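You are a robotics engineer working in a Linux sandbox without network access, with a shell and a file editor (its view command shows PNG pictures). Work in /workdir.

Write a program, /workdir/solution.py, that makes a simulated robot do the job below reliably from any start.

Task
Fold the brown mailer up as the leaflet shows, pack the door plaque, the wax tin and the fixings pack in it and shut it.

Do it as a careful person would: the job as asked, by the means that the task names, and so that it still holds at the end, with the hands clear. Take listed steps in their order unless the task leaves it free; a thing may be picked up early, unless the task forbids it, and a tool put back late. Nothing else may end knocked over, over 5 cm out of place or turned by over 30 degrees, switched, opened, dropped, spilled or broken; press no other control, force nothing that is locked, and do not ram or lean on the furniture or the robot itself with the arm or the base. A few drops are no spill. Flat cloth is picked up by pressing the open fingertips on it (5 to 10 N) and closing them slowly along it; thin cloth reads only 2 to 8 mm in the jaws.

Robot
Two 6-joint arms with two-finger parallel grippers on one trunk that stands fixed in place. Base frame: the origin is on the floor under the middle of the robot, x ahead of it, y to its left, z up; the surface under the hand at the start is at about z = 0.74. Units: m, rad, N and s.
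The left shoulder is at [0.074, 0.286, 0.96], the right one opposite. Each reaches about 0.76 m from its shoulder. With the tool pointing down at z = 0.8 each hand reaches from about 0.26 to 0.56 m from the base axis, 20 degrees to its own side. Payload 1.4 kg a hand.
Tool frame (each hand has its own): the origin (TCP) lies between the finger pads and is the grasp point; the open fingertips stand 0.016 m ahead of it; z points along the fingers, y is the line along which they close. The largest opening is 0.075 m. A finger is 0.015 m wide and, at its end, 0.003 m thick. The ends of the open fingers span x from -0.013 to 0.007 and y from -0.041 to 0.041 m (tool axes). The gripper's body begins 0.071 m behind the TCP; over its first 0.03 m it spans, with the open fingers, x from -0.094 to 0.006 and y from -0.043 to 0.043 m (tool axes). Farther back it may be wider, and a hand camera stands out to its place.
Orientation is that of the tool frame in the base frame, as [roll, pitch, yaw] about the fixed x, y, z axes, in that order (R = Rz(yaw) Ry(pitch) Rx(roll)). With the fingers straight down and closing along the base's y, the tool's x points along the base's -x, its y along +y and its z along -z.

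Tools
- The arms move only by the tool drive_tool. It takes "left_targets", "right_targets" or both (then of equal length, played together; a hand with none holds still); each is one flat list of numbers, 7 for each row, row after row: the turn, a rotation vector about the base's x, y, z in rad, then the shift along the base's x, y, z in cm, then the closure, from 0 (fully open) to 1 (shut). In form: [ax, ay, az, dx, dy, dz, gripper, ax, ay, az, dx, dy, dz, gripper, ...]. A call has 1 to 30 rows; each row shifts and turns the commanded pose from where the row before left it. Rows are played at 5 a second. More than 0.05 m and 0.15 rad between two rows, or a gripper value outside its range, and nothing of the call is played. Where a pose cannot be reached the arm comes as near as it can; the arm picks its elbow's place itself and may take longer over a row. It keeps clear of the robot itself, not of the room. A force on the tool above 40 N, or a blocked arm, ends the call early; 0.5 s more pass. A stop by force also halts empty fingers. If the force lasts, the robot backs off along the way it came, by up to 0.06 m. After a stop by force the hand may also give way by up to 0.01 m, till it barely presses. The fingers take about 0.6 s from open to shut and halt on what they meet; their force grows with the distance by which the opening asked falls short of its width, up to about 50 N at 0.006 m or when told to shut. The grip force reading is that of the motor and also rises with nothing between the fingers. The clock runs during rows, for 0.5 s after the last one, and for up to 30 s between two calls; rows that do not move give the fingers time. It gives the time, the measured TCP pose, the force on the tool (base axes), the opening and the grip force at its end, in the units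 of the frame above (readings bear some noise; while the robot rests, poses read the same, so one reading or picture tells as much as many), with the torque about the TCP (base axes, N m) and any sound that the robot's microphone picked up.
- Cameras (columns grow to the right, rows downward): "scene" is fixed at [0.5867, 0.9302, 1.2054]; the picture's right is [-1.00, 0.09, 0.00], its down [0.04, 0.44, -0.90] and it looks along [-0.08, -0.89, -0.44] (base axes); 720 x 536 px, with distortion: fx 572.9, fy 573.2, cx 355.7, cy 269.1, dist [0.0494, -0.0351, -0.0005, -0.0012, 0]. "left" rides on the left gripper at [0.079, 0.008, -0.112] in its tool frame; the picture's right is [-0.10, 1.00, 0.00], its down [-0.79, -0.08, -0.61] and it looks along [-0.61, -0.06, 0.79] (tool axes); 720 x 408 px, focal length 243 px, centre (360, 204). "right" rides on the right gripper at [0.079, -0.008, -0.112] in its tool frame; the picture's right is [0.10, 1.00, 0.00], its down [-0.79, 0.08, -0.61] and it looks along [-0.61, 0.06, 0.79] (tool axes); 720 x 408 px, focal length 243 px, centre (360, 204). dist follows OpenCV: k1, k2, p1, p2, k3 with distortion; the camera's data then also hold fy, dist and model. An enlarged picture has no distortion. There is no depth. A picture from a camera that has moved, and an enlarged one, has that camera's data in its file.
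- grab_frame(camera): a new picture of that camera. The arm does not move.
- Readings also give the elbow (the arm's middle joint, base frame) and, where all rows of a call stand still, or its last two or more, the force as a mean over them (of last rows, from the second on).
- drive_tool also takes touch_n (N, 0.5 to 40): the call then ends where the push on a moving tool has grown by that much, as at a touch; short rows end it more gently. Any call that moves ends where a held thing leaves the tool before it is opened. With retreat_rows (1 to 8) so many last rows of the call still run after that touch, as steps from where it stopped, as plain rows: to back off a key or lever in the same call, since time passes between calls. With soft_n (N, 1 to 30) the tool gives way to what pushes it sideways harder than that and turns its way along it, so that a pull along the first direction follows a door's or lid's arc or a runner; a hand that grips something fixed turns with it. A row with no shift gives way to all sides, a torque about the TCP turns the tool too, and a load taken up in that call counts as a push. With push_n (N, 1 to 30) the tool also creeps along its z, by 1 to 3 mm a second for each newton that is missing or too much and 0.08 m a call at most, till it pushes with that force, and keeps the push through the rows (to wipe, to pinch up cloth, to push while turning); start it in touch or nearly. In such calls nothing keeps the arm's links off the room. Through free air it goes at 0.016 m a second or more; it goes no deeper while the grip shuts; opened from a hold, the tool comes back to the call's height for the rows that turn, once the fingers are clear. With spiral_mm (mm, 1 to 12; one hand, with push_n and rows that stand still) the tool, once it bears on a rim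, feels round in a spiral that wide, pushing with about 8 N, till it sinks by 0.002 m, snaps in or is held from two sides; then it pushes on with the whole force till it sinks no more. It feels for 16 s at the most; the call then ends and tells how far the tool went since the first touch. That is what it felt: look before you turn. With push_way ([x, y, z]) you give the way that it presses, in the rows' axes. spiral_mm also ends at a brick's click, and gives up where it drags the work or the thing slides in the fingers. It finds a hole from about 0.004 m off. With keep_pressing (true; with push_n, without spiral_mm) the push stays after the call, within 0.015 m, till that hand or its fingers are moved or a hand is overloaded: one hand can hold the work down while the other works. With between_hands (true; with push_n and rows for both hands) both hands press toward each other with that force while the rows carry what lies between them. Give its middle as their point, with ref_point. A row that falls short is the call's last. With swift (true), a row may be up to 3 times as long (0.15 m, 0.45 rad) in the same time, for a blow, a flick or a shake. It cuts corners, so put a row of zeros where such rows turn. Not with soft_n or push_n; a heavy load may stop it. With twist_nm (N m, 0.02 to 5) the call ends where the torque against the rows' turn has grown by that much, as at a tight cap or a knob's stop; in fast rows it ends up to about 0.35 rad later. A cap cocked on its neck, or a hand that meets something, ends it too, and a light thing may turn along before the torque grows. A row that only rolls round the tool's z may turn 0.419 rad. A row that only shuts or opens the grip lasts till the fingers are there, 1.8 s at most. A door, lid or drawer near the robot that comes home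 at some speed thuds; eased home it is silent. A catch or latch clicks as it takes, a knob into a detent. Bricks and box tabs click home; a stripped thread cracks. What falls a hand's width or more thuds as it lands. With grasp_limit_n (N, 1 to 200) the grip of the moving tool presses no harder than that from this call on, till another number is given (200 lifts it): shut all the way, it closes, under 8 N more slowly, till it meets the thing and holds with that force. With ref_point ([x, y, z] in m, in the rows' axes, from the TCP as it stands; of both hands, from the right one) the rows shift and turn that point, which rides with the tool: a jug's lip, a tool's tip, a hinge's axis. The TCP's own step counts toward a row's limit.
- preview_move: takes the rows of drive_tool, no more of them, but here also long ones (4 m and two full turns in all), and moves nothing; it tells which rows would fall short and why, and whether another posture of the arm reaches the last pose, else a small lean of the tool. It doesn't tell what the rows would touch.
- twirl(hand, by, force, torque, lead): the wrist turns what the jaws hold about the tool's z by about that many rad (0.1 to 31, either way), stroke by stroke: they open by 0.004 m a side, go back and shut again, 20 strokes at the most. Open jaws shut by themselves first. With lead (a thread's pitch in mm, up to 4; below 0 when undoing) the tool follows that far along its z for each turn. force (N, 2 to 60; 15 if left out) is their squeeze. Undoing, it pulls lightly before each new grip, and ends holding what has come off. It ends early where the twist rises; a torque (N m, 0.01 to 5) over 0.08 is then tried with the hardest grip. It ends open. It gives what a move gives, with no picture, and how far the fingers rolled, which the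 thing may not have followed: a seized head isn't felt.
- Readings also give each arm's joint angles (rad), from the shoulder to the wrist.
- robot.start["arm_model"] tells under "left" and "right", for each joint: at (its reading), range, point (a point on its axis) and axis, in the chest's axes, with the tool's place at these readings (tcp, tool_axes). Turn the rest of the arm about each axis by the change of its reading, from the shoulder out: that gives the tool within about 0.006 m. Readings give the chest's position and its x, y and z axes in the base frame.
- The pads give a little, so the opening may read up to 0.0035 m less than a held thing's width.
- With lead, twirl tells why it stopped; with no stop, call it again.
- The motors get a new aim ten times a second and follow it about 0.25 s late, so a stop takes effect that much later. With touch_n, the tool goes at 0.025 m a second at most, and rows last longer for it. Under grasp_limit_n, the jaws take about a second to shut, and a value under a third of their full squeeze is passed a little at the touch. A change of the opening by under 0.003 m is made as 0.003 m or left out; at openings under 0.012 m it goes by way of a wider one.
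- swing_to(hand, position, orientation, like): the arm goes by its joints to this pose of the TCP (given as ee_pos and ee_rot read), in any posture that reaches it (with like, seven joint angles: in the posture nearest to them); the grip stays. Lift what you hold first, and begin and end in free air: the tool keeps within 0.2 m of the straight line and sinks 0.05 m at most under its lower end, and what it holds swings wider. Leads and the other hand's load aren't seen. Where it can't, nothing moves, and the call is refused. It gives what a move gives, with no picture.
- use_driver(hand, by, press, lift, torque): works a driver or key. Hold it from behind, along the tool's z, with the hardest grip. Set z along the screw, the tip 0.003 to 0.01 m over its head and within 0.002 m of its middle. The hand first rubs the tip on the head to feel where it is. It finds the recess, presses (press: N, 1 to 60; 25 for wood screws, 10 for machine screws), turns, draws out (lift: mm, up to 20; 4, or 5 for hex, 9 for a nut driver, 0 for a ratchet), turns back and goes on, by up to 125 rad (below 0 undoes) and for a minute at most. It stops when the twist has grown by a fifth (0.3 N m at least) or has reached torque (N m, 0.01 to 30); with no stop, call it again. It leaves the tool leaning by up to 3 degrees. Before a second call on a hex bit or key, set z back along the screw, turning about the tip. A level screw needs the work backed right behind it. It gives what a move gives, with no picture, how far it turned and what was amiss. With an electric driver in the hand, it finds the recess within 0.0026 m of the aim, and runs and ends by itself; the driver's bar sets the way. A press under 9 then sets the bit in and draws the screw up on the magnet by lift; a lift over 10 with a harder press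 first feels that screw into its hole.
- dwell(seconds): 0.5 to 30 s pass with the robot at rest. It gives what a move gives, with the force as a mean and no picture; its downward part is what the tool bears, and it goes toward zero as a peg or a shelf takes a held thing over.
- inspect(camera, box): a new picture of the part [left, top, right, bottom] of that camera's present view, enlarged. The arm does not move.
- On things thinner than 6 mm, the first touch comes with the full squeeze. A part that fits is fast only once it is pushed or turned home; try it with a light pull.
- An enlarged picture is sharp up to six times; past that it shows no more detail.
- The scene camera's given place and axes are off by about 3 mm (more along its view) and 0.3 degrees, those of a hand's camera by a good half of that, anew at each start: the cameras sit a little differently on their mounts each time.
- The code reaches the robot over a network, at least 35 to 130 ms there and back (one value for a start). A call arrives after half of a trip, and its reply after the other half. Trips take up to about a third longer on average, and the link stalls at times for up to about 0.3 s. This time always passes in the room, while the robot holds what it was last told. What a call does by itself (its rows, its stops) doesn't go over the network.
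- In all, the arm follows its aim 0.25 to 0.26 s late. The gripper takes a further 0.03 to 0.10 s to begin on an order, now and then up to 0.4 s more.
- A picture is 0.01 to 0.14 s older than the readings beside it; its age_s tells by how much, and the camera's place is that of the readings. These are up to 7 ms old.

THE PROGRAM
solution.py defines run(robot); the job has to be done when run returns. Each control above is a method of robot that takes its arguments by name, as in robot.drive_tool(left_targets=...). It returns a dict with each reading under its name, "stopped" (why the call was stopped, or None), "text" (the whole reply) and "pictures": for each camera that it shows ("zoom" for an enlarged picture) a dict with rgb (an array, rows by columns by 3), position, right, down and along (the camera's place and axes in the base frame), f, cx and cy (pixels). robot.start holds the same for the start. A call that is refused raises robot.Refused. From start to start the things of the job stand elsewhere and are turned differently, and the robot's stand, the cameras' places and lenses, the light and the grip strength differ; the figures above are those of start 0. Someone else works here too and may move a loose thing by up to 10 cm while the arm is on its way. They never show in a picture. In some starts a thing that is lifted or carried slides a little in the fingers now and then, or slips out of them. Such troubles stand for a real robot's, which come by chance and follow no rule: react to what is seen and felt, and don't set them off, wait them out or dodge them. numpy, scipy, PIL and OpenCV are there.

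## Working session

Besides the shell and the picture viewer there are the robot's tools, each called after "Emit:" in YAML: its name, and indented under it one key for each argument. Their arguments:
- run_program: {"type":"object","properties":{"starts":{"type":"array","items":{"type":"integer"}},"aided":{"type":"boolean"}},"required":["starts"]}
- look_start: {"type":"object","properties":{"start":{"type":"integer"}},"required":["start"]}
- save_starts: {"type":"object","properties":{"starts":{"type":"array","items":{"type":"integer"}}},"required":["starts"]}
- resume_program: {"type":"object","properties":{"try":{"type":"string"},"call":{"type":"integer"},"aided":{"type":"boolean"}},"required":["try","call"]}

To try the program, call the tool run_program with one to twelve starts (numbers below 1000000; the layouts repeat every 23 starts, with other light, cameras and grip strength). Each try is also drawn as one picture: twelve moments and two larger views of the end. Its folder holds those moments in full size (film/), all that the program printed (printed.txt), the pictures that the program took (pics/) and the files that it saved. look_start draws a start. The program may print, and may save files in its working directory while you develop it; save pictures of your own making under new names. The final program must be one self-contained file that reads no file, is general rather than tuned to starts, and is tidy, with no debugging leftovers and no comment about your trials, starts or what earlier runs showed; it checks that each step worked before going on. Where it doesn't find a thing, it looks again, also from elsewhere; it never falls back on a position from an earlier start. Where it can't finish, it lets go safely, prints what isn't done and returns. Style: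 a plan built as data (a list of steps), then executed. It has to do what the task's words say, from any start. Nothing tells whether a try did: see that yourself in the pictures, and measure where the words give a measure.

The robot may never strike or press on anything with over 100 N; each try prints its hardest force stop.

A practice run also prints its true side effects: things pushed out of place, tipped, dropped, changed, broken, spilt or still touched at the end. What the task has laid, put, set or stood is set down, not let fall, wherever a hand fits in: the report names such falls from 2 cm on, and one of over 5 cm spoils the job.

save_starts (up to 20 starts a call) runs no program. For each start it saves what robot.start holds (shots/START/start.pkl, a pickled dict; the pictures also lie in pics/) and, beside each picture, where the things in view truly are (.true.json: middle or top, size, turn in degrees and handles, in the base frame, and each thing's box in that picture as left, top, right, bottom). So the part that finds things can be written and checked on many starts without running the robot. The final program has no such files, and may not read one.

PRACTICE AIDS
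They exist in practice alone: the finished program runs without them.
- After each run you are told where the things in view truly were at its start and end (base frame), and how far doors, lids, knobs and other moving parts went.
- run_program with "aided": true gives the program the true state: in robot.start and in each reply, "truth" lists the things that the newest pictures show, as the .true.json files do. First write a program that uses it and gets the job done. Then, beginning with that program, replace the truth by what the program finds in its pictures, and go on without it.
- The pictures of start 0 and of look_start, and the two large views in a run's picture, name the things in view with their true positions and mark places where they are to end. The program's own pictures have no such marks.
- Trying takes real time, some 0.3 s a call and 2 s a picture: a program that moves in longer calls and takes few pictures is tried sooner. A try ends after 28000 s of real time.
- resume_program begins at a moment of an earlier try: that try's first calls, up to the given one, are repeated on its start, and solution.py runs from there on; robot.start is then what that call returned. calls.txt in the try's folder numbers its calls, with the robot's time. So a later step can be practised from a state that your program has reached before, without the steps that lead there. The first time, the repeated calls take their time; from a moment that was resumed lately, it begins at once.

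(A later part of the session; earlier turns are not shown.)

```bash
cd /workdir && wc -l dev/*.py && cat b.sh last.sh
```

```text
    76 dev/aid.py
    66 dev/base.py
    39 dev/cal0.py
   379 dev/core.py
   285 dev/core_old.py
    69 dev/dbg.py
    15 dev/e1.py
     8 dev/e10.py
    21 dev/e2.py
    28 dev/e3.py
    14 dev/e4.py
    17 dev/e5.py
    14 dev/e6.py
    13 dev/e7.py
    35 dev/e8.py
    17 dev/e9.py
    35 dev/geom.py
    26 dev/kin.py
    85 dev/model.py
    89 dev/off.py
    15 dev/off2.py
   560 dev/steps.py
    20 dev/vis0.py
    13 dev/vis1.py
    33 dev/x.py
  1972 total
#!/bin/bash
cd /workdir; cat dev/core.py dev/model.py dev/steps.py dev/dbg.py dev/vis1.py dev/cal0.py dev/aid.py ${1:-dev/x.py} > solution.py; python3 -m py_compile solution.py
#!/bin/bash
# prints newest log and builds contact sheet v/a.jpg of the z*.jpg pictures
cd /workdir; D=${3:-$(ls -dt runs/*/ | head -1)}; echo $D; cat $D/log.txt; tail -n 1 $D/printed.txt | cut -c1-300
python3 - $D ${1:-4} ${2:-400} <<'P'
import sys,glob,cv2,numpy as np
fs=sorted(glob.glob(sys.argv[1]+'/z*.jpg'));n=int(sys.argv[2]);w=int(sys.argv[3]);h=w*3//4
def fit(i):
    s=min(w/i.shape[1],h/i.shape[0]);i=cv2.resize(i,None,fx=s,fy=s,interpolation=cv2.INTER_AREA);o=np.zeros((h,w,3),'u1');o[:i.shape[0],:i.shape[1]]=i[:h,:w];return (255*(o/255)**.8).astype('u1')
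I=[fit(cv2.imread(f)) for f in fs]
if I:
    I+=[I[0]*0]*(-len(I)%n);cv2.imwrite('/workdir/v/a.jpg',np.vstack([np.hstack(I[i:i+n]) for i in range(0,len(I),n)]))
P
```

```bash
cd /workdir && cat dev/core.py
```

```text
import re

import cv2
import numpy as np
from scipy.optimize import least_squares
from scipy.spatial.distance import cdist
from scipy.spatial.transform import Rotation

HANDS = ("left", "right")
TABLE = 0.74
UP = np.array([0.0, 0.0, 1.0])
OPEN = 0.075
TIP = np.array([-0.002, 0.0, 0.016])
STIFFNESS = np.array([80.0, 80.0, 80.0, 10.0, 10.0, 10.0])
FRICTION = np.array([0.0045, 0.007, 0.007, 0.009, 0.012, 0.0105])
FRICTION_PER_NM = np.array([0.001, 0.0013, 0.0013, 0.008, 0.008, 0.008])
FLEX = np.array([0.0, 0.0005, 0.001, 0.007, 0.007, 0.0])
LEVERS = np.array([0.55, 0.55, 0.45, 0.27, 0.21, 0.1])
HAND_BALLS = ([(x, y, -92, 15) for x in (-80, -55, -30, -5) for y in (-28, 0, 28)] +
              [(-42, 0, -h, 30) for h in (125, 155, 190)] + [(x, 0, -139, 8) for x in (5, 25, 45, 65)] + [(90, 0, -139, 18)])
# What the arms keep clear of: the middle, axes and half sizes of the table, the robot's stand and the leaflet's side.
FURNITURE = [(np.array([0.4, 0, TABLE - 0.5]), np.eye(3), np.array([1, 1, 0.515])),
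             (np.array([0.0, 0, 0.83]), np.eye(3), np.array([0.172, 0.6, 0.043])),
             (np.array([0.9, 0.3, 0.9]), np.eye(3), np.array([0.2, 0.4, 0.3]))]


class Trouble(Exception):
    """A step could not be done."""


def turn(vector):
    angle = np.sqrt(vector[0] ** 2 + vector[1] ** 2 + vector[2] ** 2)
    if angle < 1e-12:
        return np.eye(3)
    x, y, z = vector[0] / angle, vector[1] / angle, vector[2] / angle
    k = np.array([[0, -z, y], [z, 0, -x], [-y, x, 0]])
    return np.eye(3) + np.sin(angle) * k + (1 - np.cos(angle)) * k @ k


def turn_of(matrix):
    return Rotation.from_matrix(matrix).as_rotvec()


def unit(vector):
    vector = np.asarray(vector, float)
    return vector / np.linalg.norm(vector)


def cross(a, b):
    return np.stack([a[..., 1] * b[..., 2] - a[..., 2] * b[..., 1],
                     a[..., 2] * b[..., 0] - a[..., 0] * b[..., 2],
                     a[..., 0] * b[..., 1] - a[..., 1] * b[..., 0]], -1)


def frame(z, x):
    """Tool axes with the fingers along z and the camera's side toward x."""
    z = unit(z)
    x = unit(np.asarray(x, float) - z * (z @ x))
    return np.column_stack([x, cross(z, x), z])


def grip_for(gap):
    return float(np.clip(1 - gap / OPEN, 0, 1))


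def camera_of(picture):
    axes = np.column_stack([picture["right"], picture["down"], picture["along"]])
    return np.array(picture["position"], float), Rotation.from_matrix(axes).as_matrix()


class Arm:
    """One arm: its kinematics as read, the correction to where it truly is, and its command."""

    PRIOR = np.array([.01, .015, .015, .08, .06, .06] + [.02] * 3 + [.008] * 3 + [.0018] * 3 + [.003] * 3)

    def __init__(self, hand, start):
        self.hand = hand
        model, used = start["arm_model"][hand], [0, 1, 3, 4, 5, 6]
        chest, axes = np.array(start["chest position"]), np.array(start["chest axes"], float).T
        self.q0 = np.array(model["at"])[used]
        self.low, self.high = np.array(model["range"])[used].T
        self.points = np.array(model["point"])[used] @ axes.T + chest
        self.axes = np.array([unit(axes @ a) for a in np.array(model["axis"])[used]])
        self.skews = cross(np.eye(3), self.axes[:, None])
        self.p0 = axes @ model["tcp"] + chest
        self.r0 = Rotation.from_matrix(axes @ np.array(model["tool_axes"]).T).as_matrix()
        self.error = np.zeros(18)
        self.read(start)
        self.command = (self.read_p, self.read_r)
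        self.aim, self.lean, self.force = self.q.copy(), np.zeros(6), np.zeros(6)
        self.trim, self.drift, self.haste = np.zeros(6), np.zeros(6), 2.0
        self.grip = 0.0
        place, axes = camera_of(start["pictures"][hand])
        self.mount = (self.read_r.T @ (place - self.read_p), self.read_r.T @ axes)

    def read(self, reply):
        self.read_p = np.array(reply[self.hand + "_ee_pos"])
        self.read_r = Rotation.from_euler("xyz", reply[self.hand + "_ee_rot"]).as_matrix()
        self.q = np.array(reply[self.hand + "_joint angles"])[[0, 1, 3, 4, 5, 6]]
        self.gap = reply[self.hand + "_finger_gap"]
        self.felt = np.array(reply[self.hand + "_force"])

    def chain(self, q):
        """TCP, tool axes, and each joint's point and axis, as the motors tell them; q may be a stack."""
        angle = (q - self.q0)[..., None, None]
        turns = np.eye(3) + np.sin(angle) * self.skews + (1 - np.cos(angle)) * (self.skews @ self.skews)
        r, t = np.eye(3), np.zeros(3)
        points, axes = np.zeros((2, *q.shape, 3))
        for i in range(6):
            axes[..., i, :], points[..., i, :] = r @ self.axes[i], r @ self.points[i] + t
            r = r @ turns[..., i, :, :]
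            t = points[..., i, :] - r @ self.points[i]
        return r @ self.p0 + t, r @ self.r0, points, axes

    def balls(self, q, gap):
        """Centres and radii of balls that wrap the hand and the arm, for a stack of joint readings."""
        p, r, points, axes = self.chain(q + self.error[:6])
        hand = np.array([(x, side * (gap * 500 + min(h / 6, 12)), -h, min(3 + h / 5, 9)) for side in (-1, 1)
                         for h in (3, 12, 25, 40, 55, 70) for x in np.linspace(0, 1 - h * 0.85 - (h > 60) * 22, 1 + h // 14)] + HAND_BALLS) / 1000
        wrist = p + r @ (TIP + [-0.042, 0, -0.183])
        back = cross(axes[:, 4], axes[:, 3])
        knuckle = wrist + back * np.sign((back * (points[:, 3] - wrist)).sum(1))[:, None] * 0.07
        links = [(wrist + axes[:, 4] * 0.066, knuckle, 3), (knuckle, points[:, 2] + UP * 0.03, 7), (points[:, 2], points[:, 1], 5)]
        centres = [p[:, None] + (hand[:, :3] + TIP) @ r.transpose(0, 2, 1)]
        centres += [np.linspace(a, b, count, axis=1) for a, b, count in links]
        return np.hstack(centres) + self.error[6:9], np.r_[hand[:, 3], np.full(15, 0.037)]

    def weight(self, q):
        """The torque that the arm's own weight puts on each joint."""
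        p, r, points, axes = self.chain(q)
        centres = np.array([points[1], (points[1] + points[2]) / 2, (points[2] + points[3]) / 2,
                            points[4], points[4], p + r @ [-0.04, 0, -0.12]])
        masses = np.array([0, 1.2, 1.0, 0.45, 0, 1.0])
        levers = np.cumsum((masses[:, None] * centres)[::-1], 0)[::-1]
        levers -= np.cumsum(masses[::-1])[::-1, None] * points
        return (cross(levers, -9.8 * UP) * axes).sum(1)

    def pose(self, q=None, error=None, sag=None):
        """Where the fingertips truly are and how they lie, with the joints' points and axes."""
        q = self.q if q is None else q
        error = self.error if error is None else error
        sag = FLEX * self.weight(q) if sag is None else sag
        p, r, points, axes = self.chain(q + error[:6] + sag)
        tilt, foot = turn(error[9:12]), self.points[0]
        tip = foot + error[6:9] + tilt @ (p + r @ TIP - foot)
        return tip, tilt @ r, foot + error[6:9] + (points - foot) @ tilt.T, axes @ tilt.T

    def camera(self, q=None, error=None, sag=None):
        error = self.error if error is None else error
        tip, r = self.pose(q, error, sag)[:2]
        return tip + r @ (self.mount[0] + error[12:15] - TIP), r @ turn(error[15:18]) @ self.mount[1]

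    def solve(self, tip, r, q, rounds=25):
        """Joint readings that put the fingertips at this pose, and by how much they miss it."""
        scale = np.array([1, 1, 1, 0.1, 0.1, 0.1])
        low, high = self.low + 0.04, self.high - 0.04
        q = np.clip(q, low, high)
        for _ in range(rounds):
            at, axes_now, points, axes = self.pose(q)
            miss = np.r_[tip - at, turn_of(r @ axes_now.T)] * scale
            if miss @ miss < 1e-8:
                break
            jac = np.vstack([cross(axes, at - points).T, axes.T]) * scale[:, None]
            pull = jac.T @ miss
            jac[:, ((q <= low) & (pull < 0)) | ((q >= high) & (pull > 0))] = 0
            step = np.linalg.solve(jac.T @ jac + 2e-5 * np.eye(6), jac.T @ miss)
            q = np.clip(q + step * min(1, 0.4 / (np.abs(step).max() + 1e-9)), low, high)
            if np.abs(step).max() < 2e-4:
                break
        return q, float(np.linalg.norm(miss))

    def reach(self, tip, r):
        """Like solve, but from the arm's usual posture, whatever it is in now."""
        way = tip - self.points[0]
        swing = np.arctan2(way[1], way[0]) * self.axes[0][2]
        best = None
        for roll in (0.0, 1.5, -1.5):
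            found = self.solve(tip, r, np.array([swing, 0.5, 1.6, 0.7, 1.57, roll]), 40)
            best = found if best is None or found[1] < best[1] else best
            if best[1] < 1e-3:
                break
        return best

    def band(self, q, push=0.0):
        return FRICTION + FRICTION_PER_NM * np.abs(push - self.weight(q))

    def order(self, q, force):
        """The pose to command so that the joints come to q against their friction and push with force."""
        moved = q - self.aim
        self.drift = np.clip(self.drift + moved / 0.003, -1, 1)
        self.lean = self.lean + np.clip(self.drift - self.lean, -self.haste, self.haste)
        self.aim, self.force = q, force
        tip, _, points, axes = self.pose(q)
        push = cross(axes, tip - points) @ force[:3] + axes @ force[3:]
        aim = q + self.lean * self.band(q, push) + push / STIFFNESS + self.trim
        self.sent = np.clip(aim, self.low + 0.005, self.high - 0.005)
        return self.chain(self.sent)[:2]


class Way:
    """A waypoint of the fingertips; what is left out stays as it was."""

    def __init__(self, tip=None, axes=None, grip=None, force=None, step=0.012):
        self.tip, self.axes, self.grip, self.force, self.step = tip, axes, grip, force, step


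class Body:
    """Both arms, moved along paths of their fingertips."""

    def __init__(self, robot):
        self.robot = robot
        self.arms = {hand: Arm(hand, robot.start) for hand in HANDS}
        self.obstacles = []

    def take(self, reply):
        for arm in self.arms.values():
            arm.read(reply)
        self.reply = reply
        self.heard = getattr(self, "heard", "") + str(reply.get("heard", ""))

    def wait(self, seconds):
        self.take(self.robot.dwell(seconds=seconds))

    def play(self, tracks, holding=False, **options):
        """Drive the hands through their lists of (joints, grip, force), side by side."""
        arms, orders = [self.arms[hand] for hand in tracks], []
        for i in range(max(len(track) for track in tracks.values())):
            steps = [track[min(i, len(track) - 1)] for track in tracks.values()]
            orders.append([(*arm.order(q, force), float(grip)) for arm, (q, grip, force) in zip(arms, steps)])
        for _ in range(len(orders) + 6):
            rows, begun, last = [], [], [arm.command for arm in arms]
            for k, order in enumerate(orders):
                moves = np.array([np.r_[turn_of(r @ was[1].T), (p - was[0]) * 100] for (p, r, _), was in zip(order, last)])
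                parts = int(max(np.linalg.norm(moves[:, :3], axis=1).max() / 0.148, np.linalg.norm(moves[:, 3:], axis=1).max() / 4.9)) + 1
                if rows and len(rows) + parts > 30:
                    break
                rows, begun, last = rows + [np.c_[moves / parts, [grip for _, _, grip in order]]] * parts, begun + [k] * parts, order
            targets = {hand + "_targets": np.array(rows)[:, i].ravel().tolist() for i, hand in enumerate(tracks)}
            self.take(self.robot.drive_tool(**targets, **options))
            stop, done = self.reply["stopped"], begun[-1] + 1
            for arm, (p, r, arm.grip) in zip(arms, last):
                arm.command = (arm.read_p, arm.read_r) if stop else (p, r)
            if stop and "left the tool" in stop and not holding:
                done = begun[int(re.search(r"\d+", stop).group()) - 1]
            elif stop or "out of reach" in self.reply["text"]:
                for arm in arms:
                    arm.aim, arm.force, arm.lean, arm.drift = arm.q.copy(), np.zeros(6), np.zeros(6), np.zeros(6)
                    arm.grip = 1.0 if arm.grip == 1 else grip_for(arm.gap)
                    arm.lost = True
                raise Trouble(stop or "a pose was out of reach")
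            orders = orders[done:]
            if not orders:
                return record(self, tracks)
        raise Trouble("the move keeps being stopped")

    def trace(self, hand, ways, counts=None):
        """Joint targets along straight lines between waypoints."""
        arm = self.arms[hand]
        q, grip, force = arm.aim, arm.grip, arm.force
        tip, r = arm.pose(q)[:2]
        legs = []
        for k, way in enumerate(ways):
            to_tip = tip if way.tip is None else np.asarray(way.tip, float)
            to_r = r if way.axes is None else way.axes
            to_grip = grip if way.grip is None else way.grip
            to_force = force if way.force is None else np.r_[way.force, 0, 0, 0][:6]
            spin = turn_of(to_r @ r.T)
            count = max(1, int(np.ceil(max(np.linalg.norm(to_tip - tip) / way.step, abs(to_grip - grip) / 0.34,
                                           np.linalg.norm(spin) / min(0.12, 9 * way.step)) - 1e-3)))
            count = max(count, counts[k]) if counts else count
            leg = []
            for t in np.arange(1, count + 1) / count:
                q, miss = arm.solve(tip + (to_tip - tip) * t, turn(spin * t) @ r, q)
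                self.worst = max(getattr(self, "worst", 0), miss)
                leg.append((q, grip + (to_grip - grip) * t, force + (to_force - force) * t))
            legs.append(leg)
            tip, r, grip, force = to_tip, to_r, to_grip, to_force
        return legs

    def move(self, options=None, **paths):
        """Move one hand or both along waypoints; both reach their k-th waypoint together."""
        counts = None
        if len(paths) > 1:
            longest = max(len(ways) for ways in paths.values())
            paths = {hand: list(ways) + [Way()] * (longest - len(ways)) for hand, ways in paths.items()}
            counts = np.max([[len(leg) for leg in self.trace(*item)] for item in paths.items()], 0).tolist()
        self.play({hand: sum(self.trace(hand, ways, counts), []) for hand, ways in paths.items()}, **(options or {}))

    def clearance(self, hand, q, gap):
        """How near the arm comes to the other arm and to each block, for a stack of joint readings."""
        centres, radii = self.arms[hand].balls(q, gap)
        other = self.arms[HANDS[hand == "left"]]
        places, sizes = other.balls(other.aim[None], other.gap)
        near = [((cdist(centres.reshape(-1, 3), places[0]) - sizes).min(1).reshape(len(q), -1) - radii).min(1)]
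        for middle, axes, half in FURNITURE + self.obstacles:
            out = np.abs((centres[:, :-2] - middle) @ axes) - half
            near.append((np.linalg.norm(np.maximum(out, 0), axis=2) + np.minimum(out.max(2), 0) - radii[:-2]).min(1))
        return np.column_stack(near)

    def route(self, hand, goal, gap):
        """Joint targets through free air to goal, found by growing a tree from either end."""
        arm, random = self.arms[hand], np.random.default_rng(0)
        ends = np.array([arm.aim, goal])
        room = self.clearance(hand, ends, gap) - 0.004

        def line(a, b):
            return np.linspace(a, b, int(np.abs(b - a) @ LEVERS / 0.015) + 2)[1:]

        def free(q, margin):
            need = np.minimum(margin, (room + 0.08 * (np.abs(q[:, None] - ends) @ LEVERS)[..., None]).min(1))
            return np.cumprod((self.clearance(hand, q, gap) >= need).all(1)).sum()

        def grow(tree, toward, margin):
            path = min(tree, key=lambda path: np.abs(path[-1] - toward) @ LEVERS)
            steps = line(path[-1], toward)
            count = free(steps, margin)
            if count:
                tree.append(path + [steps[count - 1]])
            return count == len(steps)

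        trees = [[ends[0]]], [[ends[1]]]
        for attempt in range(900):
            margin, side = np.interp(attempt, [150, 700], [0.025, 0.008]), attempt % 2
            if attempt:
                centre = ends[side] + (ends[1 - side] - ends[side]) * random.uniform() ** 2
                stray = random.normal(size=6) * [1, 1.3, 1.3, 1.5, 1, 1.2] * random.uniform(0.1, 0.55)
                grow(trees[side], np.clip(centre + stray, arm.low + 0.1, [*arm.high[:2] - 0.1, 2.4, *arm.high[3:] - 0.1]), margin)
            if grow(trees[1 - side], trees[side][-1][-1], margin):
                break
        else:
            raise Trouble(f"the {hand} hand finds no free way")
        corners = trees[0][-1] + trees[1][-1][-2::-1]
        path = np.vstack([corners[0]] + [line(a, b) for a, b in zip(corners, corners[1:])])
        for _ in range(80 if attempt else 0):
            i, k = np.sort(random.choice(len(path), 2, replace=False))
            cut = line(path[i], path[k])
            if len(cut) < k - i and free(cut, margin) == len(cut):
                path = np.vstack([path[:i + 1], cut, path[k + 1:]])
        pace = np.clip(self.clearance(hand, path, gap)[1:].min(1), 0.012, 0.04)
        balls = arm.balls(path, gap)[0]
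        rows = np.r_[0, np.cumsum(np.linalg.norm(np.diff(balls, axis=0), axis=2).max(1) / pace + 1e-6)]
        times = np.linspace(0, rows[-1], int(rows[-1]) + 2)[1:]
        return np.column_stack([np.interp(times, rows, joint) for joint in path.T])

    def fly(self, hand, tip, r, grip=1):
        arm = self.arms[hand]
        goal, miss = arm.reach(tip, r)
        self.worst = max(getattr(self, "worst", 0), miss)
        path = self.route(hand, goal, OPEN * (1 - min(grip, arm.grip)))
        self.play({hand: [(q, grip, np.zeros(6)) for q in path]})
        self.sync(hand)

    def sync(self, hand):
        """Rows only add to the command, so it is set outright now and then."""
        arm = self.arms[hand]
        arm.command = arm.order(arm.aim, arm.force)
        self.take(self.robot.swing_to(hand=hand, position=arm.command[0].tolist(), like=np.insert(arm.sent, 2, 0).tolist(),
                                      orientation=Rotation.from_matrix(arm.command[1]).as_euler("xyz").tolist()))
        record(self, {hand: []})

    def settle(self, *hands, within=0.001):
        """Nudge the joints that friction has left short of their aim."""
        self.take(self.robot.dwell(seconds=0.5))
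        for _ in range(3):
            tracks = {}
            for hand in hands:
                arm = self.arms[hand]
                if np.linalg.norm(arm.pose()[0] - arm.pose(arm.aim)[0]) > within:
                    short = arm.aim - arm.q
                    far = np.abs(short) > np.array([0.0015, 0.0015, 0.0015, 0.003, 0.003, 0.006])
                    same = np.sign(short) == np.sign(arm.lean)
                    arm.trim = np.clip(arm.trim + np.where(far & same, short, 0), -0.03, 0.03)
                    arm.drift = np.where(far, np.sign(short), arm.lean)
                    tracks[hand] = [(arm.aim, arm.grip, arm.force)] * 2
            if not tracks:
                break
            self.play(tracks)
        for hand in hands:
            self.arms[hand].trim = np.zeros(6)
```

```bash
cd /workdir && cat dev/model.py
```

```text
# The blank in millimetres: u along its length, v toward the lid, w up from the middle of the card.
# Each panel has its parent, the direction in which it leaves its crease, the crease's place and its outline.
def mirrored(half):
    return half + [(-u, v) for u, v in reversed(half) if u]


PANELS = {
    "base": (None, None, 0, mirrored([(108.4, -66.4), (108.4, 66.4)])),
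    "front": ("base", (0, -1), 66.4, mirrored([(0, -128.5), (6, -130.3), (10, -134.5), (11, -139.5),
                                               (104.9, -139.5), (104.9, -66.4)])),
    "back": ("base", (0, 1), 66.4, mirrored([(104.9, 66.4), (104.9, 139.5)])),
    "lid": ("back", (0, 1), 139.5, mirrored([(97, 139.5), (97, 269)])),
    "tuck": ("lid", (0, 1), 269, mirrored([(92.5, 269), (92.5, 316), (90, 326), (83, 333), (73, 336)])),
}
EAR = [(104.9, 69.5), (163, 69.5), (167.5, 74), (167.5, 122), (142, 135), (104.9, 137.5)]
WING = [(97, 141), (110, 144), (120, 149), (131, 158), (140, 168), (151, 181), (161.5, 197), (161.5, 240), (97, 263)]
INNER = [(188.2, -64), (259.5, -61), (259.5, -47), (263, -45), (263, -26), (259.5, -24),
         (259.5, 24), (263, 26), (263, 45), (259.5, 47), (259.5, 61), (188.2, 64)]
SIDES = {"right": 1, "left": -1}
for side, sign in SIDES.items():
    for name, parent, crease, outline in (
            ("front ear", "front", 104.9, [(u, -v) for u, v in reversed(EAR)]),
            ("back ear", "back", 104.9, EAR),
            ("wing", "lid", 97, WING),
            ("outer", "base", 108.4, [(108.4, -68), (181.3, -68), (181.3, 68), (108.4, 68)]),
            ("top", side + " outer", 181.3, [(181.3, -64), (188.2, -64), (188.2, 64), (181.3, 64)]),
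            ("inner", side + " top", 188.2, INNER)):
        PANELS[f"{side} {name}"] = (parent, (sign, 0), crease, [(sign * u, v) for u, v in outline[::sign]])
HALF_CARD = 1.5


class Mailer:
    """The mailer's place on the table and the angles of its creases, in degrees."""

    def __init__(self, centre, yaw, angles=None):
        self.centre, self.yaw = np.array([centre[0], centre[1], TABLE + HALF_CARD / 1000]), yaw
        self.angles = dict.fromkeys(PANELS, 0.0) if angles is None else angles
        self.axes = turn(UP * np.radians(yaw))
        self.frames = {}

    def bent(self, changes):
        return Mailer(self.centre, self.yaw, {**self.angles, **changes})

    def tipped(self, pivot, spin):
        """The mailer turned as a whole about a point of its base."""
        copy, pivot = self.bent({}), self.at(pivot)
        copy.axes, copy.centre = turn(spin) @ self.axes, pivot + turn(spin) @ (self.centre - pivot)
        return copy

    def frame(self, panel):
        """The turn and shift that take a point of the flat blank to where it is on this panel."""
        if panel not in self.frames:
            parent, way, crease, _ = PANELS[panel]
            r, t = self.axes, self.centre
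            if parent:
                r, t = self.frame(parent)
                fold = turn(np.array([way[1], -way[0], 0]) * np.radians(self.angles[panel]))
                pivot = np.array([way[0], way[1], 0]) * crease / 1000
                r, t = r @ fold, t + r @ (pivot - fold @ pivot)
            self.frames[panel] = r, t
        return self.frames[panel]

    def at(self, point, panel="base"):
        r, t = self.frame(panel)
        return np.asarray(point, float) @ r.T / 1000 + t

    def along(self, way, panel="base"):
        return self.frame(panel)[0] @ np.asarray(way, float)

    def tool(self, heading, dip, roll, panel="base"):
        """Fingers that point along heading (from u toward v) and dip, rolled from having the camera beneath them."""
        heading, dip, roll = np.radians([heading, dip, roll])
        level = np.array([np.cos(heading), np.sin(heading), 0])
        z, x = level * np.cos(dip) - UP * np.sin(dip), -level * np.sin(dip) - UP * np.cos(dip)
        return self.frame(panel)[0] @ turn(z * roll) @ frame(z, x)

    def slabs(self):
        """Each panel as a thin block: its middle, axes and half sizes."""
        blocks = []
        for panel, (_, _, _, outline) in PANELS.items():
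            low, high = np.min(outline, 0), np.max(outline, 0)
            blocks.append((self.at([*(low + high) / 2, 0], panel), self.frame(panel)[0], np.r_[(high - low) / 2, HALF_CARD] / 1000))
        return blocks
```

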